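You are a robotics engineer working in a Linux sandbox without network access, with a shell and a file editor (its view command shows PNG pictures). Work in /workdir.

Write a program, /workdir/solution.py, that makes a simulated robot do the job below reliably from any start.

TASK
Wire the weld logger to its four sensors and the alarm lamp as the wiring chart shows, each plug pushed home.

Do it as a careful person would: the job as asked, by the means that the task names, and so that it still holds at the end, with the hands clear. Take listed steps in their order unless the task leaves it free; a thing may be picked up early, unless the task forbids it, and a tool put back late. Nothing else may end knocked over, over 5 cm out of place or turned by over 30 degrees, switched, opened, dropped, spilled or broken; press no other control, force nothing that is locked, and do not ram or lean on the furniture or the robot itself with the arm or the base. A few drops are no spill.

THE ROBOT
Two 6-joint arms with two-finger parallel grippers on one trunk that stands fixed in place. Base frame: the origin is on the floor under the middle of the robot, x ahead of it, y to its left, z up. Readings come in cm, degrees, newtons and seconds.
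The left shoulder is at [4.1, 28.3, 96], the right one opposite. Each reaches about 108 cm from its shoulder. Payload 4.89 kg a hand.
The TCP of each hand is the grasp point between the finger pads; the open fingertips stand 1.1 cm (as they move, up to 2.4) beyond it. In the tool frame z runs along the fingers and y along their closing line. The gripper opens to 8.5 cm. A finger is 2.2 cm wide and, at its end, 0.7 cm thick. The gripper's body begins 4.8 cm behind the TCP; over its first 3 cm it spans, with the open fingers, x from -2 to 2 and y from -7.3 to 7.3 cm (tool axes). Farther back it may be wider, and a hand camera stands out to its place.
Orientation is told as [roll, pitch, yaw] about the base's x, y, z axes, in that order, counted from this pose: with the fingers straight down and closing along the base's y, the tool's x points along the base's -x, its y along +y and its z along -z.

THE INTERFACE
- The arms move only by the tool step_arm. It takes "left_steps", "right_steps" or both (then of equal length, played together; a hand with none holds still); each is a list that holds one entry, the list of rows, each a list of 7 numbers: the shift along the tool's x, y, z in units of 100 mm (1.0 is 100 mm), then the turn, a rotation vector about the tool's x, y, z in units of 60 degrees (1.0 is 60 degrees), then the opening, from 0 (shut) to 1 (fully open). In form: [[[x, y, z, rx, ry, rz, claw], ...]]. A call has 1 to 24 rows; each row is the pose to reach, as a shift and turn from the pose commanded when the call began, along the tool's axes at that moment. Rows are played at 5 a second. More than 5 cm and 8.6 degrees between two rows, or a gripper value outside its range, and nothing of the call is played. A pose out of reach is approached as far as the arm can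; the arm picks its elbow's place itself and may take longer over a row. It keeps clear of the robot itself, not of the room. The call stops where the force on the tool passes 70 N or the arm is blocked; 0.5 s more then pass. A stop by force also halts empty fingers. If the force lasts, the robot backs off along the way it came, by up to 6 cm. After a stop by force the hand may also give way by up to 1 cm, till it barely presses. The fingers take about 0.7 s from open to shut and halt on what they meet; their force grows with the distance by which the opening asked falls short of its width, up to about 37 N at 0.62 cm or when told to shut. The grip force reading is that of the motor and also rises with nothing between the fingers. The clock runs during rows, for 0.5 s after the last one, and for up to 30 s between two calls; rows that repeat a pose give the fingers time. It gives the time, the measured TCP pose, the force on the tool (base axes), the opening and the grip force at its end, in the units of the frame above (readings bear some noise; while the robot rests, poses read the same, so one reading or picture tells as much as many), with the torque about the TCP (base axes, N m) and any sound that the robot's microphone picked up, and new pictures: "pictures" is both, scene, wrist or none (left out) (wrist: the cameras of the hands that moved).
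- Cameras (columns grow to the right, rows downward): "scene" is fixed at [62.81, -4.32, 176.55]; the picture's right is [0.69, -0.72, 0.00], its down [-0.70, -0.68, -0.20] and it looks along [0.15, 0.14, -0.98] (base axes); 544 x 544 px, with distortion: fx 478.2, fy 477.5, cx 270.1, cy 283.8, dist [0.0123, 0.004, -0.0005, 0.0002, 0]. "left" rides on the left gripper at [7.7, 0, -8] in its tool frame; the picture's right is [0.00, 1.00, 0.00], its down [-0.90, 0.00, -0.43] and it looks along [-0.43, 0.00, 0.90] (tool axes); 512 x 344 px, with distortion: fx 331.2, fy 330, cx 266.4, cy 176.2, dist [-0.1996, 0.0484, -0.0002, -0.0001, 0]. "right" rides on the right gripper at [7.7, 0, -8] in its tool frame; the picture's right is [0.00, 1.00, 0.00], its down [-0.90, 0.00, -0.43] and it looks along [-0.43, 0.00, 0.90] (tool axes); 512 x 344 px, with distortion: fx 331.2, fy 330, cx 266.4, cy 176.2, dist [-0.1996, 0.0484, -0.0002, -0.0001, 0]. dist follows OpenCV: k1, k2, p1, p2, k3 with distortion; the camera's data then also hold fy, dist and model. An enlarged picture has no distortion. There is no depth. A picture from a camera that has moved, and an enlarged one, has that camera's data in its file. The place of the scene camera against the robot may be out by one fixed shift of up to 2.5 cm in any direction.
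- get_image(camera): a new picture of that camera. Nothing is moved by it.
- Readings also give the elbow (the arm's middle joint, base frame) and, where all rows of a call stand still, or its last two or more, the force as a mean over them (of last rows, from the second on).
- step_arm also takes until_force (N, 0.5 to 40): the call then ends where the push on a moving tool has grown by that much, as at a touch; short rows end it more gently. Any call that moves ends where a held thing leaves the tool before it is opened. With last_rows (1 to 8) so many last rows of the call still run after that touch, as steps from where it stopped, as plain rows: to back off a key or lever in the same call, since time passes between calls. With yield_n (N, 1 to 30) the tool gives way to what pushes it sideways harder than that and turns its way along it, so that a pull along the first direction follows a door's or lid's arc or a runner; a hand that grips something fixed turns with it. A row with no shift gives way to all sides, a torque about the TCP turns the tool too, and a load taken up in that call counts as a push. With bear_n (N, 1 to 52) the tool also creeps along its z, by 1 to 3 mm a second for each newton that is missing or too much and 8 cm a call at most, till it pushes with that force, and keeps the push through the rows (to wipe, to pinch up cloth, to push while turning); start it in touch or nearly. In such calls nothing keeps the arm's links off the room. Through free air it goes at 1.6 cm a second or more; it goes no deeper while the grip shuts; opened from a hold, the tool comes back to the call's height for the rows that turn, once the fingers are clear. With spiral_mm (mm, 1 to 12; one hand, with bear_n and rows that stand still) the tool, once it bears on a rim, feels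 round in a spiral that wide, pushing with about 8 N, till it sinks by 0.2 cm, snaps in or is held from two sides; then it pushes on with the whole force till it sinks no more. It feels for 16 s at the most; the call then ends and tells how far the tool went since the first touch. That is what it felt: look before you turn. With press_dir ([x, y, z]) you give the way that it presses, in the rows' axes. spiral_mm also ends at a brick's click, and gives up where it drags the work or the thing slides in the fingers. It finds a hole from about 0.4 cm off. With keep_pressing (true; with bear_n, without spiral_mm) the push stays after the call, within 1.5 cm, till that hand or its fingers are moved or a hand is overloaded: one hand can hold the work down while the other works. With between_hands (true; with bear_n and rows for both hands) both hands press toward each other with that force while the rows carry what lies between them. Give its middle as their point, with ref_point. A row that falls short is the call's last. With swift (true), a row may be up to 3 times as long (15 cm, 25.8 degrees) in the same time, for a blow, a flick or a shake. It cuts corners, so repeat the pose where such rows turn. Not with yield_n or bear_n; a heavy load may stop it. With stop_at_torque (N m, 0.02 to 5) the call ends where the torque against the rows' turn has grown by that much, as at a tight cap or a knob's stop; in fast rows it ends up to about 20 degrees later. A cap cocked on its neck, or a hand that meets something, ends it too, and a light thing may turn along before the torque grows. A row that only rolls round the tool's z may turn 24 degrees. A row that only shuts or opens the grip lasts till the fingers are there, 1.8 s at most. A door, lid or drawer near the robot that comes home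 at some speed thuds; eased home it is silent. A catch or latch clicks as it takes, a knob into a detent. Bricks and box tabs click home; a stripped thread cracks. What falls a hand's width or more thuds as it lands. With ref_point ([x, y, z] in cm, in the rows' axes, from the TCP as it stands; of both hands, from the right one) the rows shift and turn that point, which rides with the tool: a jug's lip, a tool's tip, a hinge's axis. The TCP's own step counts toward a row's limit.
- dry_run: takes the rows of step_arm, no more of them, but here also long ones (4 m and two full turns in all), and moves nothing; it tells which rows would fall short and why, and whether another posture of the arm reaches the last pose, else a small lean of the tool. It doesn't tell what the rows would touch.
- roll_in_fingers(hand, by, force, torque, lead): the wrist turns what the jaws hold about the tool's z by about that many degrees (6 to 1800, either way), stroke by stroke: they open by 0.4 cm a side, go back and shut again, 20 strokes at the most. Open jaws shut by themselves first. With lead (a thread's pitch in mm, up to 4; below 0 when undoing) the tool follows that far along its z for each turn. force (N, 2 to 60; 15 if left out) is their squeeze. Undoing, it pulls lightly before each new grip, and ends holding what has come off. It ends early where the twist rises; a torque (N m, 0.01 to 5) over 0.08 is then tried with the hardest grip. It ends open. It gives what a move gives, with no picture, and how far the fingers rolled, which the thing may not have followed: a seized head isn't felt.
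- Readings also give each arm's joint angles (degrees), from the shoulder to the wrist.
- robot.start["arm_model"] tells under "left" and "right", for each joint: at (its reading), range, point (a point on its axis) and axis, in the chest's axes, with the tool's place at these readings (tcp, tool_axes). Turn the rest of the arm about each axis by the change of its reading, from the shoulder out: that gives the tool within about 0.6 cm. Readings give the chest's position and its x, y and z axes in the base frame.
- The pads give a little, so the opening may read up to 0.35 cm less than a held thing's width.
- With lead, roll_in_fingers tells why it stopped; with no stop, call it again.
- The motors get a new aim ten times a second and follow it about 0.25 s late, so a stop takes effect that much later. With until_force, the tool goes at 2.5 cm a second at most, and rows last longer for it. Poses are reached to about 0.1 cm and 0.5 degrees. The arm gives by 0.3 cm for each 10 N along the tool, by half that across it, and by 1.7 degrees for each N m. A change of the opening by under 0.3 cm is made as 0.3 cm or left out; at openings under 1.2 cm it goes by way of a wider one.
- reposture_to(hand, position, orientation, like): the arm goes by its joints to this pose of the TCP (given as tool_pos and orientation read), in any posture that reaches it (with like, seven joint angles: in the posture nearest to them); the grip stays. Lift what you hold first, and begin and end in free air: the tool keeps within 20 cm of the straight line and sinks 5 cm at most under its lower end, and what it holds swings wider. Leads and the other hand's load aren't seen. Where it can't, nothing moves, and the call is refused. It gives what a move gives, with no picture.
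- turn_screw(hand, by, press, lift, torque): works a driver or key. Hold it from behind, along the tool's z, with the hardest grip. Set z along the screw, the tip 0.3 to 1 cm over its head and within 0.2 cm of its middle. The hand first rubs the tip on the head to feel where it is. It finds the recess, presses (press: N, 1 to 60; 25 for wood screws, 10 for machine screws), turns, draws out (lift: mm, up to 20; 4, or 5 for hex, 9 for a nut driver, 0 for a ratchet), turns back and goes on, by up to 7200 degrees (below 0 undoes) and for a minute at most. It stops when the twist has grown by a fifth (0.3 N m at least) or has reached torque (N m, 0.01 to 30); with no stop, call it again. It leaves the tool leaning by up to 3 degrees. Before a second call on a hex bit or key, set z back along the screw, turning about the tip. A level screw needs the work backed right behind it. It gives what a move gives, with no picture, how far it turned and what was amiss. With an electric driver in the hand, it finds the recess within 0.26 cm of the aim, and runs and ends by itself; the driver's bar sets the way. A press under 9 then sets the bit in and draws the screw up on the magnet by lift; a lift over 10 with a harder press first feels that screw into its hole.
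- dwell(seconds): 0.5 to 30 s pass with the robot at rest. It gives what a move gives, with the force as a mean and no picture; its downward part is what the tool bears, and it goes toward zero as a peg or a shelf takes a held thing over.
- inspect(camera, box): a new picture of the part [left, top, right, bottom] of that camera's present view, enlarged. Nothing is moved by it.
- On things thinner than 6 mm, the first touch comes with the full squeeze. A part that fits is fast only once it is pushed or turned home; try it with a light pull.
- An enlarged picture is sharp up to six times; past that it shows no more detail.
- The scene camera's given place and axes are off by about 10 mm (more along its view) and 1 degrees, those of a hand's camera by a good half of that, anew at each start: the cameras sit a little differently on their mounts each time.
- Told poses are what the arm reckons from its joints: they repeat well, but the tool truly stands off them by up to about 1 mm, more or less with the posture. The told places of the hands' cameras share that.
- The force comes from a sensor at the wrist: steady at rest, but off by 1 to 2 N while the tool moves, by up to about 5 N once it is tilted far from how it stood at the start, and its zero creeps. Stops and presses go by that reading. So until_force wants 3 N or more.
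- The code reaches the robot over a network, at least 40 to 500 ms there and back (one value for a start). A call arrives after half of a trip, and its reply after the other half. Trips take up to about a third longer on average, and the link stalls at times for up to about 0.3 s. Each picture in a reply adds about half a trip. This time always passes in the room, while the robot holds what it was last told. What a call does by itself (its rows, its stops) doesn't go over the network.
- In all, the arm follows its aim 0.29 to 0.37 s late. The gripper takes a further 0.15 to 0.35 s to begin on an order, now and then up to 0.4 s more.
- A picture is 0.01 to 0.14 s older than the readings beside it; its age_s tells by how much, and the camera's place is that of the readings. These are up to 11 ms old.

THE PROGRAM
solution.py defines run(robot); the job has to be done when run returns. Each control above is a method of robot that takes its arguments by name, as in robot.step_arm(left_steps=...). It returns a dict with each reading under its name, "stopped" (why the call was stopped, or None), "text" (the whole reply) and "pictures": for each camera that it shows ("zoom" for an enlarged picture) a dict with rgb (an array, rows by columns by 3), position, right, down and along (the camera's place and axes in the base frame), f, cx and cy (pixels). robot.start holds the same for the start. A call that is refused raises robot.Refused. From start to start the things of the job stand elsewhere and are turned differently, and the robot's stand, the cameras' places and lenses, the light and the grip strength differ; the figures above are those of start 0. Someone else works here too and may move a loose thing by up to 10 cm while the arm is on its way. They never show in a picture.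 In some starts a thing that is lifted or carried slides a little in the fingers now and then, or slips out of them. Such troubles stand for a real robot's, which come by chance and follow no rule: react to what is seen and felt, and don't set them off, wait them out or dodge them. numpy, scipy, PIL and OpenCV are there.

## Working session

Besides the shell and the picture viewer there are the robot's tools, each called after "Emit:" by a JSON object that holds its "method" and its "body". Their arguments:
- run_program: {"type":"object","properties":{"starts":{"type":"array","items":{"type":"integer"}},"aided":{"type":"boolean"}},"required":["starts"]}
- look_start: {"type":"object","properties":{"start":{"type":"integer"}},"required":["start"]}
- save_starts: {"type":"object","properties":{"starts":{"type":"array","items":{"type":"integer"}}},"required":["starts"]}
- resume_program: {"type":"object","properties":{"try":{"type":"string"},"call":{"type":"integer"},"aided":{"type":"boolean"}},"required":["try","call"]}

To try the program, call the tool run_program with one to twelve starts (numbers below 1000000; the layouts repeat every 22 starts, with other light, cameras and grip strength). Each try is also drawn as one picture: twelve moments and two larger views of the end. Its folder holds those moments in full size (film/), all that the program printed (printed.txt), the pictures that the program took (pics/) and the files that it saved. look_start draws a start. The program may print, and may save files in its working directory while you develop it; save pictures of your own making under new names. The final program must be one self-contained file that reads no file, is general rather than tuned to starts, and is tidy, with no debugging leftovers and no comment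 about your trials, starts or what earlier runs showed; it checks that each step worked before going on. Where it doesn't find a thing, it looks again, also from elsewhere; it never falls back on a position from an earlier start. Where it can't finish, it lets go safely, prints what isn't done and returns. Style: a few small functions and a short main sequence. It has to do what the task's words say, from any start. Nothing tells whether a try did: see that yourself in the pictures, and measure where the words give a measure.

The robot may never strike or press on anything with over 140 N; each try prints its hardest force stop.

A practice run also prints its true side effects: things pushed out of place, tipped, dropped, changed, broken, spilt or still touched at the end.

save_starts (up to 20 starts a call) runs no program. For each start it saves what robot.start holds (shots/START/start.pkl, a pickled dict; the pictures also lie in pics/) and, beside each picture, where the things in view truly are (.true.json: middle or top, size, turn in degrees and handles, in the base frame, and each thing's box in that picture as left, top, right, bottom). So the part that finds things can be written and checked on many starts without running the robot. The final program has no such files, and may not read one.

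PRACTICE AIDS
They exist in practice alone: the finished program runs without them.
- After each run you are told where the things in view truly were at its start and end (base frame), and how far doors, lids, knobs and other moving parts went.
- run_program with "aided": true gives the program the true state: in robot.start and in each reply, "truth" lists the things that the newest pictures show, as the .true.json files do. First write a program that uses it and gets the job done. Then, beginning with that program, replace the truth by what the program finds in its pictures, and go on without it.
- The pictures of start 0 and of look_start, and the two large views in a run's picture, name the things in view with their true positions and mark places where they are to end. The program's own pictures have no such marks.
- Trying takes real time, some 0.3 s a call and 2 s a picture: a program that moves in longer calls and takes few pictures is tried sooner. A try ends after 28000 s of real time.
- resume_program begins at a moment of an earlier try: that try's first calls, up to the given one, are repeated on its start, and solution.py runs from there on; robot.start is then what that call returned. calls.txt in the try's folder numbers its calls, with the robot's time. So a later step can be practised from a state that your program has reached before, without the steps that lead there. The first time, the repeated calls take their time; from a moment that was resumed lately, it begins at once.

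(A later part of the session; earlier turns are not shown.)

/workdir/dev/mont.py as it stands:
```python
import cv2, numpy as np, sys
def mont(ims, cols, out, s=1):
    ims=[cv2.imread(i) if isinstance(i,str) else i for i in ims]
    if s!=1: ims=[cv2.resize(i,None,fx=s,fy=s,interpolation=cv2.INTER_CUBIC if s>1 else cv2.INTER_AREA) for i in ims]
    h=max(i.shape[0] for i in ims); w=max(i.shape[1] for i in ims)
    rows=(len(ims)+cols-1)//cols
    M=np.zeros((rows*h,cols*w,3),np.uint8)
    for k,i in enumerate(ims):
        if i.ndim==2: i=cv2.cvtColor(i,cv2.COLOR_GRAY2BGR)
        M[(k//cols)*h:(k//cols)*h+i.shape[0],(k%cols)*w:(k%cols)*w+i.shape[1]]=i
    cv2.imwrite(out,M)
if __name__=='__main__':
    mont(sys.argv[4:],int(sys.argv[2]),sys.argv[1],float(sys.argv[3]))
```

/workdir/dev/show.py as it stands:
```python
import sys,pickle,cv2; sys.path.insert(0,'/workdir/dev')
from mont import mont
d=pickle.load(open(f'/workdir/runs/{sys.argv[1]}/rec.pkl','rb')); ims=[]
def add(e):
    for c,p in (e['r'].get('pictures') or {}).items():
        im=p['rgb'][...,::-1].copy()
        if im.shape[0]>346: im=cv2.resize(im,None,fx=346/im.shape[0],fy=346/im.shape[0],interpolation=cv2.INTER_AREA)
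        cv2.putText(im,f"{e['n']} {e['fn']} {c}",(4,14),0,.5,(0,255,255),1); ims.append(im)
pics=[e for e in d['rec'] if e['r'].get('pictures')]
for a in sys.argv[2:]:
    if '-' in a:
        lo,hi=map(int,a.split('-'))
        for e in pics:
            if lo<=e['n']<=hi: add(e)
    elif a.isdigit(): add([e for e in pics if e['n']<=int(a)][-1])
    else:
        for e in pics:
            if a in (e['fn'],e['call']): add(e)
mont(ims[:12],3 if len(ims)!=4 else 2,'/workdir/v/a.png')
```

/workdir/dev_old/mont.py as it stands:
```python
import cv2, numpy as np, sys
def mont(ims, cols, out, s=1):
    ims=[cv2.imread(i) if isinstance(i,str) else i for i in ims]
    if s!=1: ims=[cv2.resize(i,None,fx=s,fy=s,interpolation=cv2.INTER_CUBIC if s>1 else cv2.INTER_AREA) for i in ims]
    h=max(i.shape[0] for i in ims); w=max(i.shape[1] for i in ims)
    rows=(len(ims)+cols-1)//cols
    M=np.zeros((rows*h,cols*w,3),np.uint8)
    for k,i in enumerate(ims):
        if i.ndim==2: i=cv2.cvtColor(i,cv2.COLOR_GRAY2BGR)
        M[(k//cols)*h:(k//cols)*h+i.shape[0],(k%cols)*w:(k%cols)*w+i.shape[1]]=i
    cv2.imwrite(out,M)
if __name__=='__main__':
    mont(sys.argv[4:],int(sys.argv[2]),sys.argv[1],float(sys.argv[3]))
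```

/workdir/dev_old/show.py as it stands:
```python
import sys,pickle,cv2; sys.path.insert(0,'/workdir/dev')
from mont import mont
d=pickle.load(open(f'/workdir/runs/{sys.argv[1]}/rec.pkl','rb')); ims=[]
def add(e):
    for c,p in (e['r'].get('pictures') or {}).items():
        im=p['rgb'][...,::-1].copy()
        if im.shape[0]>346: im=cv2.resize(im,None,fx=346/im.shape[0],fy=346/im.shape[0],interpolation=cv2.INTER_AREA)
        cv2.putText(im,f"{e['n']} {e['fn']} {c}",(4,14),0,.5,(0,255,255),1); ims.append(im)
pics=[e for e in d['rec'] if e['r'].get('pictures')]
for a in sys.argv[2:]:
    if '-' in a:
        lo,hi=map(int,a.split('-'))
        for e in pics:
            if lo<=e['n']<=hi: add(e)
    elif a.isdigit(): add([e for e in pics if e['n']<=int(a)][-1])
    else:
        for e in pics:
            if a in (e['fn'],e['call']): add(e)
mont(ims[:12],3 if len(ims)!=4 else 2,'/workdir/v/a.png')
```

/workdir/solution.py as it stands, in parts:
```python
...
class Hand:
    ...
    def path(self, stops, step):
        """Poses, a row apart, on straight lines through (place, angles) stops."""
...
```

Emit:
{"method": "run_program", "body": {"starts": [0,4], "aided": true}}

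```text
start 0: the program ran to its end; ended at 566 s after 225 calls; force stops 0; side effects: none; picture: runs/011_start0/film.png
truly, at the start (base frame, cm): red lead middle [69.3, 17.2, 74.3]; red plug middle [68.7, 0.6, 74.7], turned 17.0 degrees; red plug middle [72.6, 1.0, 74.7], turned 18.0 degrees; blue lead middle [73.8, 30.1, 74.4]; blue plug middle [69.0, 14.4, 74.7], turned 164.0 degrees; blue plug middle [73.6, 13.2, 74.8], turned -151.0 degrees; green lead middle [76.8, 19.2, 74.4]; green plug middle [78.6, 2.6, 74.7], turned -172.0 degrees; green plug middle [82.4, 3.6, 74.7], turned -169.0 degrees; yellow lead middle [66.8, -25.2, 74.3]; yellow plug middle [66.3, -8.6, 74.7], turned 5.0 degrees; yellow plug middle [70.3, -9.0, 74.7], turned 59.0 degrees; white lead middle [81.6, -33.9, 74.3]; white plug middle [78.9, -17.5, 74.7], turned 37.0 degrees; white plug middle [82.9, -17.4, 74.7], turned 18.0 degrees
truly, at the end (base frame, cm): red lead middle [70.2, 15.9, 75.5]; red plug middle [84.2, -0.5, 77.6], turned -94.0 degrees; red plug middle [84.2, 32.0, 77.6], turned -113.0 degrees; blue lead middle [69.8, 7.4, 75.5]; blue plug middle [84.2, -8.5, 77.6], turned -113.0 degrees; blue plug middle [84.2, 22.5, 77.5], turned -103.0 degrees; green lead middle [69.7, 12.7, 75.4]; green plug middle [84.2, 13.0, 77.6], turned -94.0 degrees; green plug middle [83.9, 3.7, 77.5], turned -111.0 degrees; yellow lead middle [68.0, -18.3, 75.3]; yellow plug middle [84.2, -12.5, 77.6], turned -72.0 degrees; yellow plug middle [84.2, -22.0, 77.6], turned -75.0 degrees; white lead middle [72.2, -18.5, 75.6]; white plug middle [84.2, -31.5, 77.6], turned -80.0 degrees; white plug middle [84.2, -4.5, 77.6], turned 71.0 degrees
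home 10 calls 225

start 4: the program crashed; ended at 562 s after 200 calls; force stops 0; side effects: wm green lead a is still touched; picture: runs/011_start4/film.png
truly, at the start (base frame, cm): red lead middle [69.2, 19.7, 74.3]; red plug middle [66.8, 3.3, 74.7], turned 80.0 degrees; red plug middle [70.8, 3.2, 74.7], turned 162.0 degrees; blue lead middle [83.6, 8.1, 74.4]; blue plug middle [77.4, -6.3, 74.7], turned -1.0 degrees; blue plug middle [81.2, -8.9, 74.7], turned -16.0 degrees; green lead middle [86.0, 18.6, 74.4]; green plug middle [83.4, 1.9, 74.7], turned 175.0 degrees; green plug middle [89.7, 2.3, 74.7], turned 169.0 degrees; yellow lead middle [78.0, -44.2, 74.5]; yellow plug middle [69.3, -30.2, 74.7], turned -144.0 degrees; yellow plug middle [74.3, -28.4, 74.7], turned -162.0 degrees; white lead middle [85.4, -36.7, 74.3]; white plug middle [79.1, -21.5, 74.7], turned -163.0 degrees; white plug middle [83.2, -20.1, 74.7], turned 30.0 degrees
truly, at the end (base frame, cm): red lead middle [77.6, 4.5, 76.0]; red plug middle [89.2, 22.0, 77.6], turned -178.0 degrees; red plug middle [89.2, -10.5, 77.5], turned -109.0 degrees; blue lead middle [73.0, -11.4, 75.2]; blue plug middle [70.6, -28.3, 74.8], turned 180.0 degrees; blue plug middle [89.2, -18.5, 77.6], turned 85.0 degrees; green lead middle [72.1, -2.2, 75.6]; green plug middle [85.3, 3.2, 78.1], turned -37.0 degrees; green plug middle [89.2, -6.5, 77.6], turned 104.0 degrees; yellow lead middle [77.8, -19.9, 76.6]; yellow plug middle [89.1, -22.5, 77.5], turned -132.0 degrees; yellow plug middle [89.2, -32.0, 77.6], turned 101.0 degrees; white lead middle [74.6, -28.4, 76.8]; white plug middle [89.2, -14.5, 77.6], turned -91.0 degrees; white plug middle [89.2, -41.5,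 77.5], turned -73.0 degrees; wiring chart middle [115.4, -19.2, 91.4], turned -84.0 degrees
home 8 calls 200
Traceback (most recent call last):
  File "solution.py", line 880, in run
    try: _run(_Spy(robot))
         ~~~~^^^^^^^^^^^^^
  File "solution.py", line 821, in run
    advance(job)
    ~~~~~~~^^^^^
  File "solution.py", line 810, in advance
    if hold.target and plug_in(job, hold):
                       ~~~~~~~^^^^^^^^^^^
  File "solution.py", line 852, in g
    r = f(*a, **k); CUR[0] = old
  File "solution.py", line 784, in plug_in
    hand.move((place - 1.8 * row.inward, angles), (place + 0.9 * row.inward, angles),
    ~~~~~~~~~^^^^^^^^^^^^^^^^^^^^^^^^^^^^^^^^^^^^^^^^^^^^^^^^^^^^^^^^^^^^^^^^^^^^^^^^
  File "solution.py", line 374, in move
    reply = self.robot.step_arm(**steps, **options)
  File "solution.py", line 867, in g
    r = f(**k)
Refused: row 1 steps farther than a row can; nothing moved
```

```bash
cd /workdir; cat runs/011_start0/log.txt | grep -v "carry: True" | cut -c1-260
```

```text
[23 t32] find_row: True cpu3
[86.06 -4.44 -0.01] [array([-0.34,  0.46, -1.34,  0.39, -0.52,  0.45]), array([ 0.19,  0.13,  1.09, -0.31, -0.09, -0.53])]
[26 t38] survey: g(78.6,2.7,74.8,-80,0.48)  g(82.3,3.9,74.8,-77,0.44)  r(68.6,1.0,74.8,-87,0.47)  r(72.6,1.3,74.8,-86,0.46)  b(69.0,14.5,74.8,-94,0.76)  b(73.6,13.3,74.8,-97,0.71)  w(78.9,-17.5,74.8,93,0.73)  w(82.8,-17.3,74.8,92,0.68)  y(70.3,-8.9,74.8,85,0.4
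[26 t38] choose: Hold(side l red [72.6  1.3] sc0.46 ang[-86.  12.   0.] w3.1 s-0.7 z76.51 -> CURRENT c0.0)
[28 t43] look_closely: Hold(side l red [72.8  1.2] sc0.74 ang[-86.  12.   0.] w3.1 s-1.2 z76.51 -> CURRENT c0.1)
[32 t53] pick_up: Hold(side l red [72.8  1.2] sc0.74 ang[-86.  12.   0.] w3.1 s-1.2 z76.58 -> CURRENT c0.1)
   [34] plug_in step_arm stop=row 21 (left hand): the force on the tool changed by as much as  ['heard: snap'] p=[82.94, 32.04, 79.4] f=[-3.4, -1.0, 0.4] w=1.48
[34 t76] plug_in: True
[40 t84] survey: g(80.4,2.9,74.8,-79,0.35)  g(78.6,2.8,74.8,-77,0.34)  r(67.8,11.8,74.8,-64,0.62)  b(67.1,17.8,74.8,-89,0.77)  b(73.6,13.4,74.8,-97,0.70)  w(78.9,-17.6,74.8,92,0.73)  w(82.8,-17.3,74.8,92,0.68)  y(70.3,-8.8,74.8,84,0.50)  y(66.3,-8.5,74.8,85,0.
[40 t84] choose: Hold(side r white [ 78.9 -17.6] sc0.73 ang[92. 12.  0.] w3.1 s-1.8 z76.51 -> ALARM c1.6)
[42 t90] look_closely: Hold(side r white [ 79.  -17.6] sc0.85 ang[92. 12.  0.] w3.1 s-0.7 z76.51 -> ALARM c0.0)
[46 t100] pick_up: Hold(side r white [ 79.  -17.6] sc0.85 ang[92. 12.  0.] w3.1 s-0.7 z76.63 -> ALARM c0.0)
   [48] plug_in step_arm stop=row 20 (right hand): the force on the tool changed by as much as ['heard: snap'] p=[83.52, -31.51, 79.45] f=[-1.4, -0.5, 0.8] w=1.48
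[48 t116] plug_in: True
[54 t123] survey: g(80.4,2.9,74.8,-81,0.35)  g(78.7,2.6,74.8,-77,0.33)  r(67.8,11.8,74.8,-64,0.63)  b(67.1,17.8,74.8,-89,0.78)  b(73.6,13.4,74.8,-97,0.70)  w(83.2,-17.5,74.8,86,0.72)  y(70.3,-8.8,74.8,84,0.48)  y(66.3,-8.5,74.8,85,0.48) 
[54 t123] choose: Hold(end r white [ 83.2 -17.5] sc0.72 ang[-4.  8. -7.] w6.4 s0.9 z76.94 -> None c3.0)
[56 t128] look_closely: Hold(end r white [ 83.2 -17.4] sc0.89 ang[-5.  8. -7.] w6.4 s0.9 z76.94 -> None c3.0)
[60 t138] pick_up: Hold(end r white [ 83.2 -17.4] sc0.89 ang[-5.  8. -7.] w6.4 s0.9 z77.10 -> None c3.0)
[60 t138] free_spot: [-4.64  0.6   0.  ]
[64 t149] lay_down: None
[67 t151] survey: g(78.6,2.9,74.8,-78,0.34)  g(80.4,2.8,74.8,-81,0.33)  r(67.8,11.8,74.8,-64,0.61)  b(67.1,17.9,74.8,-89,0.78)  b(73.6,13.4,74.8,-97,0.69)  w(78.6,-16.7,74.8,85,0.75)  y(70.3,-8.8,74.8,84,0.49)  y(66.3,-8.5,74.8,86,0.48) 
[67 t151] choose: Hold(end l green [80.4  2.8] sc0.33 ang[9. 8. 7.] w6.4 s0.9 z76.94 -> None c3.5)
[69 t156] look_closely: Hold(end l green [80.5  2.8] sc0.64 ang[10.  8.  7.] w6.4 s0.9 z76.94 -> None c3.0)
[73 t165] pick_up: Hold(end l green [80.5  2.8] sc0.64 ang[10.  8.  7.] w6.4 s1.0 z77.06 -> None c3.0)
[73 t165] free_spot: [-6.12 -0.8   0.  ]
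   [75] lay_down step_arm stop=row 6 (left hand): the force on the tool changed by as much as w [] p=[74.25, 1.09, 77.1] f=[0.0, 0.1, -0.1] w=4.41
[77 t177] lay_down: None
[80 t179] survey: g(74.4,2.0,74.8,-89,0.52)  g(78.4,2.6,74.8,-78,0.46)  r(67.8,11.8,74.8,-65,0.60)  b(67.2,17.7,74.8,-90,0.77)  b(73.8,13.8,74.8,-97,0.74)  w(78.6,-16.8,74.8,85,0.74)  y(70.3,-8.8,74.8,85,0.50)  y(66.3,-8.4,74.8,86,0.46) 
[80 t179] choose: Hold(side l green [78.4  2.6] sc0.46 ang[-78.  12.   0.] w2.7 s-0.7 z76.55 -> GAS FLOW c0.2)
[82 t185] look_closely: Hold(side l green [78.5  2.7] sc0.75 ang[-79.  12.   0.] w2.7 s-0.7 z76.55 -> GAS FLOW c0.1)
[86 t195] pick_up: Hold(side l green [78.5  2.7] sc0.75 ang[-79.  12.   0.] w2.7 s-0.7 z76.58 -> GAS FLOW c0.1)
   [88] plug_in step_arm stop=row 20 (left hand): the force on the tool changed by as much as  ['heard: snap'] p=[83.41, 12.99, 79.44] f=[-3.7, -0.8, 1.0] w=1.48
[88 t209] plug_in: True
[94 t218] survey: g(72.3,3.9,74.8,-86,0.50)  r(67.6,11.3,74.8,-65,0.59)  b(69.0,16.7,74.8,-115,0.75)  b(66.8,17.7,74.8,-92,0.73)  w(78.6,-16.7,74.8,85,0.74)  y(70.3,-8.9,74.8,85,0.50)  y(66.3,-8.4,74.8,85,0.49) 
[94 t218] choose: Hold(side l green [72.3  3.9] sc0.50 ang[-86.  12.   0.] w3.1 s-0.7 z76.51 -> A c0.0)
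[96 t224] look_closely: Hold(side l green [72.5  3.9] sc0.75 ang[-85.  12.   0.] w3.1 s-0.7 z76.51 -> A c0.0)
[100 t233] pick_up: Hold(side l green [72.5  3.9] sc0.75 ang[-85.  12.   0.] w3.1 s-0.7 z76.59 -> A c0.0)
   [102] plug_in step_arm stop=row 20 (left hand): the force on the tool changed by as much as  ['heard: snap'] p=[83.46, 3.51, 79.46] f=[-2.0, 1.8, 1.4] w=1.48
[102 t246] plug_in: True
[108 t254] survey: r(67.4,11.2,74.8,-64,0.59)  b(66.7,17.7,74.8,-94,0.69)  b(68.2,15.7,74.8,-107,0.64)  w(78.6,-16.8,74.8,85,0.75)  y(70.3,-8.8,74.8,84,0.49)  y(66.3,-8.5,74.8,85,0.47) 
[108 t254] choose: Hold(side l red [67.4 11.2] sc0.59 ang[-64.  12.   0.] w3.1 s-0.1 z76.51 -> B c0.2)
[110 t259] look_closely: Hold(side l red [67.5 11.3] sc0.74 ang[-65.  12.   0.] w3.1 s-0.1 z76.51 -> B c0.2)
[114 t269] pick_up: Hold(side l red [67.5 11.3] sc0.74 ang[-65.  12.   0.] w3.1 s-0.1 z76.60 -> B c0.2)
   [116] plug_in step_arm stop=row 20 (left hand): the force on the tool changed by as much as  ['heard: snap'] p=[84.04, -0.49, 79.45] f=[-4.5, -0.3, 1.8] w=1.48
[116 t286] plug_in: True
[122 t294] survey: b(66.5,16.4,74.8,-101,0.65)  b(68.2,15.5,74.8,-106,0.62)  w(78.5,-16.8,74.8,86,0.75)  y(70.3,-8.9,74.8,84,0.48)  y(66.3,-8.4,74.8,86,0.47) 
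[122 t294] choose: Hold(side r white [ 78.5 -16.8] sc0.75 ang[86. 12.  0.] w3.1 s-1.2 z76.51 -> C c3.7)
[124 t299] look_closely: Hold(side r white [ 78.6 -16.9] sc0.85 ang[84. 12.  0.] w3.1 s-0.7 z76.51 -> C c2.1)
   [127] pick_up step_arm stop=row 9 (right hand): the force on the tool changed by as much as  [] p=[78.61, -17.58, 76.56] f=[-0.7, -0.8, 1.5] w=3.13
[128 t309] pick_up: Hold(side r white [ 78.6 -16.9] sc0.85 ang[84. 12.  0.] w3.1 s-0.7 z76.64 -> C c2.1)
   [130] plug_in step_arm stop=row 20 (right hand): the force on the tool changed by as much as ['heard: snap'] p=[83.47, -4.5, 79.44] f=[-3.5, -0.7, 3.5] w=1.48
[130 t325] plug_in: True
[136 t333] survey: b(66.5,16.4,74.8,-101,0.61)  b(68.2,15.5,74.8,-106,0.59)  y(70.3,-8.8,74.8,85,0.49)  y(66.3,-8.4,74.8,85,0.48) 
[136 t333] choose: Hold(side r yellow [70.3 -8.8] sc0.49 ang[85. 12.  0.] w2.7 s-0.7 z76.55 -> WIRE SPEED c0.3)
[138 t337] look_closely: Hold(side r yellow [70.4 -9. ] sc0.70 ang[85. 12.  0.] w2.7 s-0.1 z76.55 -> WIRE SPEED c0.4)
[142 t347] pick_up: Hold(side r yellow [70.4 -9. ] sc0.70 ang[85. 12.  0.] w2.7 s-0.1 z76.63 -> WIRE SPEED c0.4)
   [144] plug_in step_arm stop=row 20 (right hand): the force on the tool changed by as much as ['heard: snap'] p=[84.11, -22.04, 79.45] f=[-4.1, -2.3, 2.9] w=1.48
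[144 t364] plug_in: True
[150 t371] survey: b(66.5,16.4,74.8,-100,0.63)  b(68.2,15.5,74.8,-106,0.61)  y(63.0,-7.7,74.8,79,0.47) 
[150 t371] choose: Hold(side r yellow [63.  -7.7] sc0.47 ang[79. 12.  0.] w3.1 s-0.7 z76.51 -> E c0.0)
[152 t376] look_closely: Hold(side r yellow [63.1 -8. ] sc0.73 ang[77. 12.  0.] w3.1 s-0.7 z76.51 -> E c0.0)
[156 t386] pick_up: Hold(side r yellow [63.1 -8. ] sc0.73 ang[77. 12.  0.] w3.1 s-0.7 z76.61 -> E c0.0)
   [158] plug_in step_arm stop=row 20 (right hand): the force on the tool changed by as much as ['heard: snap'] p=[83.58, -12.5, 79.47] f=[-4.2, -1.9, 1.1] w=1.48
[158 t403] plug_in: True
[164 t410] survey: b(66.6,16.4,74.8,-101,0.63)  b(68.2,15.5,74.8,-106,0.60) 
[164 t410] choose: Hold(end l blue [68.2 15.5] sc0.60 ang[-16.   8.   7.] w6.4 s0.9 z76.94 -> None c3.2)
[166 t414] look_closely: Hold(end l blue [68.3 15.5] sc0.74 ang[-17.   8.   7.] w6.4 s0.9 z76.94 -> None c3.2)
[170 t423] pick_up: Hold(end l blue [68.3 15.5] sc0.74 ang[-17.   8.   7.] w6.4 s0.9 z77.04 -> None c3.2)
[170 t423] free_spot: [ 3.31 -4.3   0.  ]
[174 t435] lay_down: None
[177 t438] survey: b(66.3,15.4,74.8,-98,0.75)  b(71.6,11.3,74.8,-98,0.71) 
[177 t438] choose: Hold(side r blue [66.3 15.4] sc0.75 ang[-98.  12.   0.] w3.1 s-0.1 z76.51 -> D c1.8)
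[179 t443] look_closely: Hold(side r blue [66.3 15.4] sc0.82 ang[-100.   12.    0.] w3.1 s-0.1 z76.51 -> D c0.8)
   [182] pick_up step_arm stop=row 10 (right hand): the force on the tool changed by as much as [] p=[66.32, 15.5, 76.72] f=[0.2, -0.1, 1.1] w=3.16
[183 t452] pick_up: Hold(side r blue [66.3 15.4] sc0.82 ang[-100.   12.    0.] w3.1 s-0.1 z76.72 -> D c0.8)
   [185] plug_in step_arm stop=row 19 (right hand): the force on the tool changed by as much as ['heard: snap'] p=[83.9, -8.5, 79.57] f=[-3.9, -2.8, 3.7] w=1.48
[185 t473] plug_in: True
[191 t481] survey: b(71.8,10.3,74.8,-89,0.59) 
[191 t481] choose: Hold(side l blue [71.8 10.3] sc0.59 ang[-89.  12.   0.] w3.1 s-0.1 z76.51 -> VOLTAGE c4.6)
[193 t485] look_closely: Hold(side l blue [71.9 10.4] sc0.59 ang[-90.  12.   0.] w3.1 s-0.7 z76.51 -> VOLTAGE c1.9)
   [196] pick_up step_arm stop=row 10 (left hand): the force on the tool changed by as much as  [] p=[71.92, 11.03, 76.53] f=[0.2, -0.1, 0.3] w=3.13
[197 t495] pick_up: Hold(side l blue [71.9 10.4] sc0.59 ang[-90.  12.   0.] w3.1 s-0.6 z76.61 -> VOLTAGE c1.9)
   [198] carry step_arm stop=row 9 (left hand): the force on the tool changed by as much as w [] p=[74.14, 14.63, 83.33] f=[2.0, -3.8, -1.9] w=1.48
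[198 t501] carry: False
[198 t501] plug_in: False
[198 t501] free_spot: [-3.89 -0.1   0.  ]
   [199] carry step_arm stop=row 5 (left hand): the force on the tool changed by as much as w [] p=[71.16, 12.38, 83.52] f=[4.9, -4.4, -2.2] w=1.48
[199 t504] carry: False
   [200] lay_down step_arm stop=row 20 (left hand): the force on the tool changed by as much as  [] p=[71.18, 12.5, 78.52] f=[3.4, -2.3, -0.2] w=1.48
[202 t513] lay_down: None
[205 t517] survey: b(72.0,10.2,74.8,-76,0.66) 
[205 t517] choose: Hold(end l blue [72.  10.2] sc0.66 ang[14.  8.  7.] w6.4 s0.9 z76.94 -> None c4.0)
[207 t520] look_closely: Hold(side l blue [72.  10.2] sc0.81 ang[-77.  12.   0.] w2.7 s-0.1 z76.55 -> VOLTAGE c4.0)
   [210] pick_up step_arm stop=row 10 (left hand): the force on the tool changed by as much as  [] p=[71.84, 10.13, 76.92] f=[0.0, 0.0, 1.8] w=2.64
[211 t532] pick_up: Hold(side l blue [72.  10.2] sc0.81 ang[-77.  12.   0.] w2.7 s0.0 z76.97 -> VOLTAGE c4.0)
   [213] plug_in step_arm stop=row 15 (left hand): the force on the tool changed by as much as  ['heard: snap'] p=[83.2, 22.52, 79.75] f=[-1.7, 0.1, -0.9] w=1.48
[213 t547] plug_in: True
[224 t563] check_home: None
['CURRENT', 'ALARM', 'GAS FLOW', 'A', 'B', 'C', 'WIRE SPEED', 'E', 'D', 'VOLTAGE']
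```

```bash
cd /workdir && cat runs/011_start4/log.txt | grep -v "carry: True" | cut -c1-240
```

```text
[23 t39] find_row: True cpu3
[ 90.87 -14.58  -0.16] [array([-0.16, -0.64,  0.04, -0.55, -0.39, -0.38]), array([-0.17,  0.27,  0.2 , -0.08,  0.41,  0.11])]
[26 t45] survey: g(83.3,1.8,74.8,-94,0.60)  g(89.7,2.2,74.8,-88,0.59)  r(66.8,3.2,74.8,-92,0.69)  r(70.7,3.1,74.8,-91,0.67)  b(77.3,-6.4,74.8,-91,0.70)  b(81.0,-9.0,74.8,-107,0.69)  w(79.0,-21.7,74.8,112,0.76)  w(83.1,-20.3,74.8,102,0.75)  
[26 t45] choose: Hold(side r white [ 83.1 -20.3] sc0.75 ang[102.  12.   0.] w3.1 s-1.2 z76.51 -> ALARM c1.1)
[28 t52] look_closely: Hold(side r white [ 83.1 -20.2] sc0.86 ang[101.  12.   0.] w3.1 s-0.7 z76.51 -> ALARM c0.0)
[32 t64] pick_up: Hold(side r white [ 83.1 -20.2] sc0.86 ang[101.  12.   0.] w3.1 s-0.7 z76.54 -> ALARM c0.0)
   [34] plug_in step_arm stop= ['heard: snap'] p=[88.48, -41.57, 79.26] f=[-19.7, 2.7, 2.2] w=1.48
[34 t83] plug_in: True
[40 t93] survey: g(83.2,1.8,74.8,-92,0.63)  g(89.6,2.2,74.8,-86,0.61)  r(70.7,3.1,74.8,-91,0.69)  r(66.7,3.3,74.8,-92,0.67)  b(81.0,-9.0,74.8,-107,0.69)  b(77.2,-6.4,74.8,-91,0.67)  w(77.3,-26.7,74.8,100,0.78)  y(69.1,-30.3,74.8,123,0.63)  
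[40 t93] choose: Hold(side l red [66.7  3.3] sc0.67 ang[-92.  12.   0.] w3.1 s-0.7 z76.51 -> CURRENT c0.0)
[42 t100] look_closely: Hold(side l red [66.8  3.5] sc0.78 ang[-91.  12.   0.] w3.1 s-0.7 z76.51 -> CURRENT c0.0)
[46 t111] pick_up: Hold(side l red [66.8  3.5] sc0.78 ang[-91.  12.   0.] w3.1 s-0.7 z76.65 -> CURRENT c0.0)
   [48] plug_in step_arm stop=row 21 (left hand): the force on the tool changed by as much as  ['heard: snap'] p=[88.41, 21.99, 79.44] f=[-2.7, 0.2, 0.1] w=1.48
[48 t132] plug_in: True
[54 t142] survey: g(83.3,1.8,74.8,-94,0.65)  g(89.7,2.2,74.8,-87,0.58)  r(72.9,6.5,74.8,-90,0.72)  b(77.3,-6.4,74.8,-92,0.69)  b(81.1,-9.0,74.8,-107,0.69)  w(77.3,-26.7,74.8,100,0.78)  y(69.2,-30.3,74.8,124,0.65)  y(74.1,-28.5,74.8,104,0.62
[54 t142] choose: Hold(side r yellow [ 74.1 -28.5] sc0.62 ang[104.  12.   0.] w2.7 s-0.7 z76.55 -> WIRE SPEED c0.2)
[56 t149] look_closely: Hold(side r yellow [ 74.1 -28.5] sc0.73 ang[105.  12.   0.] w2.7 s-0.7 z76.55 -> WIRE SPEED c0.3)
[60 t160] pick_up: Hold(side r yellow [ 74.1 -28.5] sc0.73 ang[105.  12.   0.] w2.7 s-0.6 z76.56 -> WIRE SPEED c0.3)
   [62] plug_in step_arm stop= ['heard: snap'] p=[88.56, -32.08, 79.41] f=[-21.5, -1.1, 5.0] w=1.48
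[62 t175] plug_in: True
[68 t184] survey: g(89.7,2.2,74.8,-87,0.63)  g(83.3,1.8,74.8,-94,0.59)  r(72.9,6.6,74.8,-91,0.68)  b(77.3,-6.4,74.8,-92,0.70)  b(81.1,-9.0,74.8,-107,0.68)  w(77.2,-26.6,74.8,101,0.78)  y(67.1,-29.9,74.8,141,0.65) 
[68 t184] choose: Hold(side r yellow [ 67.1 -29.9] sc0.65 ang[141.  12.   0.] w3.1 s-0.7 z76.51 -> E c0.0)
[70 t192] look_closely: Hold(side r yellow [ 67.  -29.9] sc0.73 ang[141.  12.   0.] w3.1 s-0.7 z76.51 -> E c0.0)
[74 t204] pick_up: Hold(side r yellow [ 67.  -29.9] sc0.73 ang[141.  12.   0.] w3.1 s-0.7 z76.56 -> E c0.0)
   [77] plug_in step_arm stop= ['heard: snap'] p=[88.57, -22.59, 79.4] f=[-18.4, -1.5, 2.5] w=1.48
[77 t223] plug_in: True
[83 t233] survey: g(83.3,1.8,74.8,-94,0.62)  g(89.7,2.2,74.8,-86,0.59)  r(72.9,6.6,74.8,-91,0.72)  b(77.3,-6.3,74.8,-91,0.70)  b(81.1,-9.0,74.8,-107,0.68)  w(76.9,-26.9,74.8,95,0.58) 
[83 t233] choose: Hold(end l green [89.7  2.2] sc0.59 ang[ 4. 16.  7.] w6.4 s0.9 z76.88 -> None c3.7)
[85 t238] look_closely: Hold(end l green [89.7  2.3] sc0.80 ang[ 3. 16.  7.] w6.4 s0.9 z76.88 -> None c3.7)
[89 t250] pick_up: Hold(end l green [89.7  2.3] sc0.80 ang[ 3. 16.  7.] w6.4 s0.9 z76.99 -> None c3.7)
[89 t250] free_spot: [-16.04  -1.45   0.  ]
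[93 t266] lay_down: None
[96 t269] survey: g(73.5,0.8,74.8,-101,0.70)  g(82.8,1.5,74.8,-101,0.63)  r(72.5,6.5,74.8,-90,0.71)  b(77.9,-7.9,74.8,-103,0.70)  b(81.8,-9.4,74.8,-105,0.69)  w(76.9,-26.9,74.8,95,0.58) 
[96 t269] choose: Hold(side r white [ 76.9 -26.9] sc0.58 ang[95. 12.  0.] w3.1 s-1.2 z76.51 -> C c0.4)
[98 t276] look_closely: Hold(side r white [ 76.9 -26.8] sc0.77 ang[95. 12.  0.] w3.1 s-1.2 z76.51 -> C c0.1)
[102 t288] pick_up: Hold(side r white [ 76.9 -26.8] sc0.77 ang[95. 12.  0.] w3.1 s-1.2 z76.56 -> C c0.1)
   [104] plug_in step_arm stop= ['heard: snap'] p=[88.02, -14.55, 79.38] f=[-20.7, -2.3, 3.5] w=1.48
[104 t305] plug_in: True
[110 t314] survey: g(73.5,0.9,74.8,-101,0.67)  g(83.0,1.2,74.8,-96,0.67)  r(72.5,6.5,74.8,-91,0.68)  b(77.3,-8.6,74.8,-110,0.69)  b(81.8,-9.4,74.8,-106,0.69) 
[110 t314] choose: Hold(end r blue [81.8 -9.4] sc0.69 ang[-16.   8.   7.] w6.4 s0.9 z76.94 -> None c3.3)
[112 t319] look_closely: Hold(side r blue [81.8 -9.4] sc0.87 ang[-106.   12.    0.] w3.1 s-0.7 z76.51 -> D c1.7)
[116 t333] pick_up: Hold(side r blue [81.8 -9.4] sc0.87 ang[-106.   12.    0.] w3.1 s-0.7 z76.54 -> D c1.7)
   [118] plug_in step_arm stop=row 20 (right hand): the force on the tool changed by as much as ['heard: snap'] p=[88.5, -18.55, 79.33] f=[-1.8, 0.2, 0.8] w=1.48
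[118 t348] plug_in: True
[127 t361] survey: g(72.5,0.8,74.8,-103,0.71)  g(82.9,0.6,74.8,-84,0.39)  r(72.5,6.5,74.8,-93,0.61)  b(74.5,-20.3,74.8,-69,0.50) 
[127 t361] choose: Hold(side r red [72.5  6.5] sc0.61 ang[-93.  12.   0.] w2.7 s-1.2 z76.55 -> B c1.5)
[129 t367] look_closely: Hold(side r red [72.5  6.5] sc0.73 ang[-93.  12.   0.] w2.7 s-1.8 z76.55 -> B c1.5)
[133 t378] pick_up: Hold(side r red [72.5  6.5] sc0.73 ang[-93.  12.   0.] w2.7 s-1.8 z76.59 -> B c1.5)
   [135] plug_in step_arm stop= ['heard: snap'] p=[87.44, -10.57, 79.32] f=[-21.1, -3.2, 4.5] w=1.48
[135 t398] plug_in: True
[144 t410] survey: g(72.7,0.7,74.8,-106,0.71)  g(83.0,0.6,74.8,-84,0.37)  b(74.6,-20.3,74.8,-70,0.50) 
[144 t410] choose: Hold(side r green [72.7  0.7] sc0.71 ang[-106.   12.    0.] w2.7 s-0.7 z76.55 -> A c0.2)
[146 t417] look_closely: Hold(side r green [72.6  0.7] sc0.79 ang[-107.   12.    0.] w2.7 s-0.7 z76.55 -> A c0.1)
[150 t428] pick_up: Hold(side r green [72.6  0.7] sc0.79 ang[-107.   12.    0.] w2.7 s-0.7 z76.58 -> A c0.1)
   [152] plug_in step_arm stop= ['heard: snap'] p=[88.58, -6.56, 79.41] f=[-20.1, -2.6, 3.2] w=1.48
[152 t445] plug_in: True
[158 t454] survey: g(83.9,0.7,74.8,-51,0.40)  b(74.6,-20.2,74.8,-69,0.49) 
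[158 t454] choose: Hold(end r green [83.9  0.7] sc0.40 ang[39.  8.  7.] w6.4 s0.9 z76.94 -> None c3.7)
[160 t459] look_closely: Hold(end r green [83.9  0.7] sc0.65 ang[38.  8.  7.] w6.4 s0.9 z76.94 -> None c3.9)
[164 t470] pick_up: Hold(end r green [83.9  0.7] sc0.65 ang[38.  8.  7.] w6.4 s0.9 z76.97 -> None c3.9)
[164 t470] free_spot: [-7.49 -6.38  0.  ]
[168 t485] lay_down: None
[171 t488] survey: g(76.9,-3.7,74.8,-66,0.52)  b(75.0,-24.6,74.8,-56,0.71) 
[171 t488] choose: Hold(side r blue [ 75.  -24.6] sc0.71 ang[-56.  12.   0.] w3.1 s1.0 z76.51 -> None c5.2)
[173 t493] look_closely: Hold(side r blue [ 75.  -24.5] sc0.76 ang[-56.  12.   0.] w2.7 s1.0 z76.55 -> None c4.3)
[177 t504] pick_up: Hold(side r blue [ 75.  -24.5] sc0.76 ang[-56.  12.   0.] w2.7 s1.0 z76.55 -> None c4.3)
[177 t504] free_spot: [-2.83 -2.89  0.  ]
   [179] lay_down step_arm stop=row 7 (right hand): the force on the tool changed by as much as  [] p=[72.47, -28.35, 76.56] f=[0.3, -0.1, 0.8] w=1.48
[181 t517] lay_down: None
[184 t520] survey: g(77.2,-3.6,74.8,-66,0.62)  b(71.8,-27.7,74.8,-69,0.75) 
[184 t520] choose: Hold(side l green [77.2 -3.6] sc0.62 ang[-66.  12.   0.] w2.7 s-0.1 z76.55 -> GAS FLOW c1.0)
[186 t526] look_closely: Hold(side l green [76.9 -3.3] sc0.77 ang[-68.  12.   0.] w2.7 s-0.1 z76.55 -> GAS FLOW c1.0)
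   [189] pick_up step_arm stop=row 9 (left hand): the force on the tool changed by as much as w [] p=[77.15, -3.16, 77.08] f=[-0.2, -0.4, 1.5] w=2.67
[190 t536] pick_up: Hold(side l green [76.9 -3.3] sc0.77 ang[-68.  12.   0.] w2.7 s-0.0 z76.98 -> GAS FLOW c1.0)
   [192] plug_in step_arm stop=row 15 (left hand): the force on the tool changed by as much as  [] p=[88.22, 2.91, 79.74] f=[-1.7, 0.5, 0.0] w=1.48
   seen tip [ 0.   -0.08  1.31] [ 0.9  -0.    0.43] 0.5945891
   seen tip [-0.    0.2  -0.78] [ 0.95 -0.    0.3 ] 0.6265089
```

```bash
cd /workdir && python3 dev/show.py 011_start0 190 193 204 207 check_home; python3 - <<'E'
import pickle
d=pickle.load(open('/workdir/runs/011_start0/rec.pkl','rb'))
last=None
for e in d['rec']:
    t=[(x['centre'],x['tilt']) for x in e['r'].get('truth',[]) if x['name']=='green plug' and x['centre'][2]>77 and x['centre'][1]<8]
    if t and t!=last: print(e['n'],e['fn'],t); last=t
E
```

```text
101 carry [([82.1, 3.7, 77.4], 89)]
102 plug_in [([84.2, 3.5, 77.6], 90)]
197 pick_up [([84.2, 3.6, 77.5], 91)]
198 carry [([84.1, 4.0, 77.7], 87)]
199 carry [([84.0, 4.1, 77.8], 85)]
200 lay_down [([84.0, 4.0, 77.5], 92)]
201 lay_down [([83.9, 3.8, 77.5], 91)]
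210 pick_up [([83.9, 3.8, 77.5], 92)]
211 pick_up [([83.9, 3.8, 77.4], 94)]
212 carry [([83.9, 3.7, 77.5], 93)]
```

View /workdir/v/a.png

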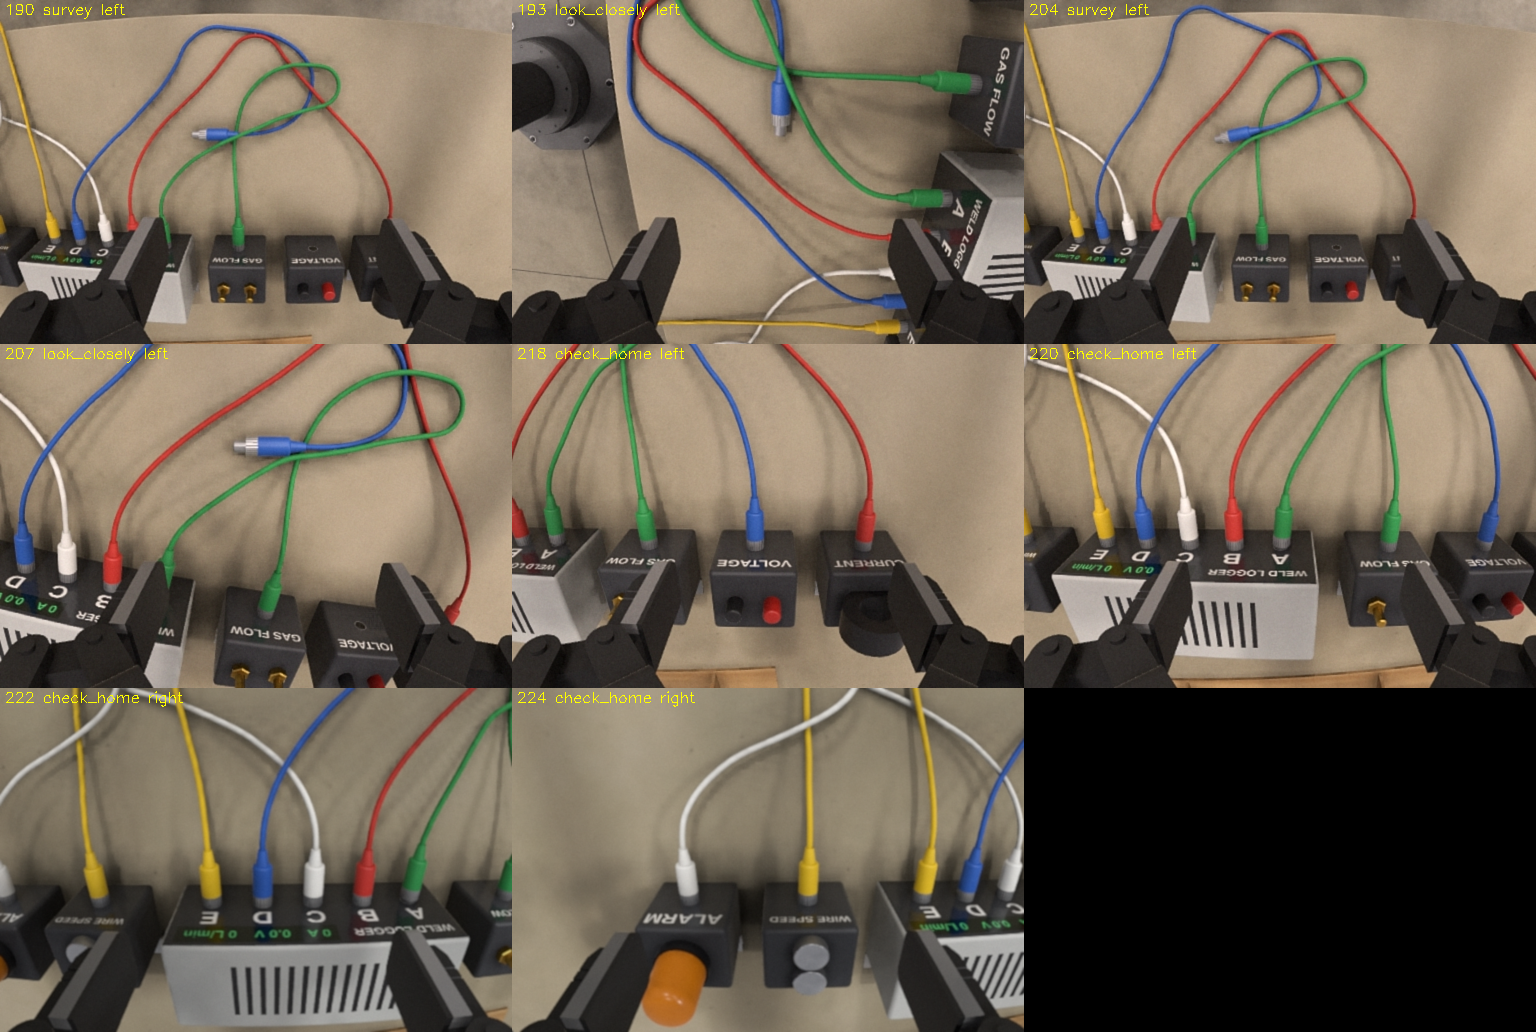

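```bash
cd /workdir && python3 dev/show.py 011_start4 157 160 173 183 186-200; python3 - <<'E'
import pickle
d=pickle.load(open('/workdir/runs/011_start4/rec.pkl','rb'))
for e in d['rec']:
    t=[(x['centre'],x['tilt']) for x in e['r'].get('truth',[]) if x['name']=='green plug' and x['centre'][1]>-5]
    if e['n']>=186: print(e['n'],e['fn'],e['call'],t,e['r'].get('left_tool_pos'),e['r'].get('left_orientation'),e['r'].get('left_width'))
E
```

```text
186 look_closely get_image [([77.0, -3.2, 75.6], 99)] None None None
187 pick_up step_arm [([77.0, -3.2, 75.6], 99)] [77.13, -3.15, 80.56] [0.0, -12.0, -67.9] 2.67
188 pick_up step_arm [([77.0, -3.2, 75.6], 99)] [77.12, -3.14, 78.14] [0.0, -12.0, -67.9] 2.67
189 pick_up step_arm [([77.1, -3.2, 75.3], 98)] [77.15, -3.16, 77.08] [-0.1, -12.1, -67.8] 2.67
190 pick_up step_arm [([77.1, -3.2, 75.2], 99)] [77.17, -3.16, 76.98] [-0.1, -12.1, -67.8] 1.48
191 carry step_arm [([86.8, 3.0, 78.0], 101)] [86.73, 2.95, 79.82] [0.0, -12.0, -0.4] 1.48
192 plug_in step_arm [([88.2, 2.9, 77.9], 102)] [88.22, 2.91, 79.74] [0.2, -11.6, 0.1] 1.48
193 plug_in get_image [([88.2, 2.9, 77.9], 102)] None None None
194 plug_in step_arm [([86.8, 2.9, 77.9], 103)] [86.75, 2.87, 79.76] [0.2, -12.2, 0.1] 1.48
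195 plug_in step_arm [([86.8, 3.1, 77.8], 85)] [87.38, 3.13, 79.53] [-0.1, 5.3, 0.1] 1.48
196 plug_in step_arm [([86.8, 3.1, 77.8], 85)] [87.38, 3.13, 79.53] [-0.1, 5.3, 0.1] 1.48
197 plug_in get_image [([86.8, 3.1, 77.8], 85)] None None None
198 plug_in step_arm [([85.3, 3.1, 77.8], 85)] [85.86, 3.07, 79.64] [0.0, 5.4, 0.1] 1.48
199 plug_in step_arm [([85.3, 3.2, 78.1], 82)] [85.95, 3.22, 79.88] [-0.6, 8.4, 0.0] 1.48
```

View /workdir/v/a.png

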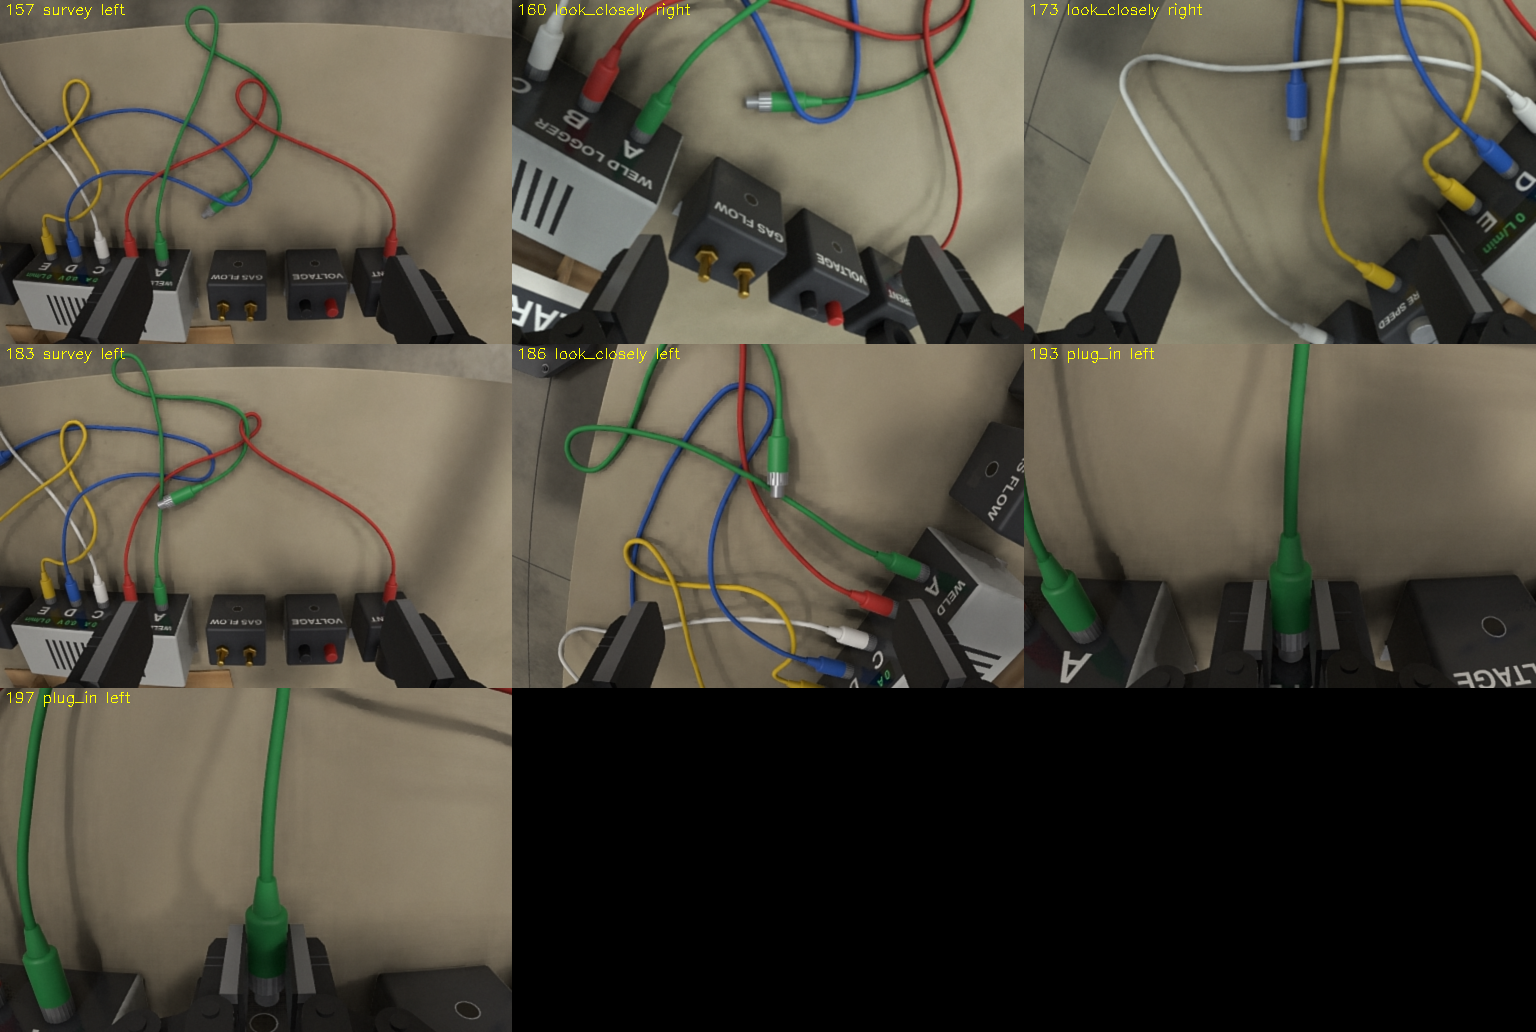

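```bash
cd /workdir && python3 - <<'E'
import pickle,sys,cv2,numpy as np
sys.path.insert(0,'dev'); sys.path.insert(0,'.')
from mont import mont
import solution as S
ims=[]
for run in ('008_start0','008_start4'):
    d=pickle.load(open(f'runs/{run}/rec.pkl','rb'))
    for e in [e for e in d['rec'] if e['call']=='inspect'][:3]:
        p=e['r']['pictures']['zoom']; im=p['rgb'][...,::-1].copy()
        im=(255*(im/255.)**0.7).astype(np.uint8)
        ims.append(cv2.resize(im[:,130:400],None,fx=2,fy=2,interpolation=cv2.INTER_CUBIC))
mont(ims,3,'v/a.png')
E
```

```text
(no output)
```

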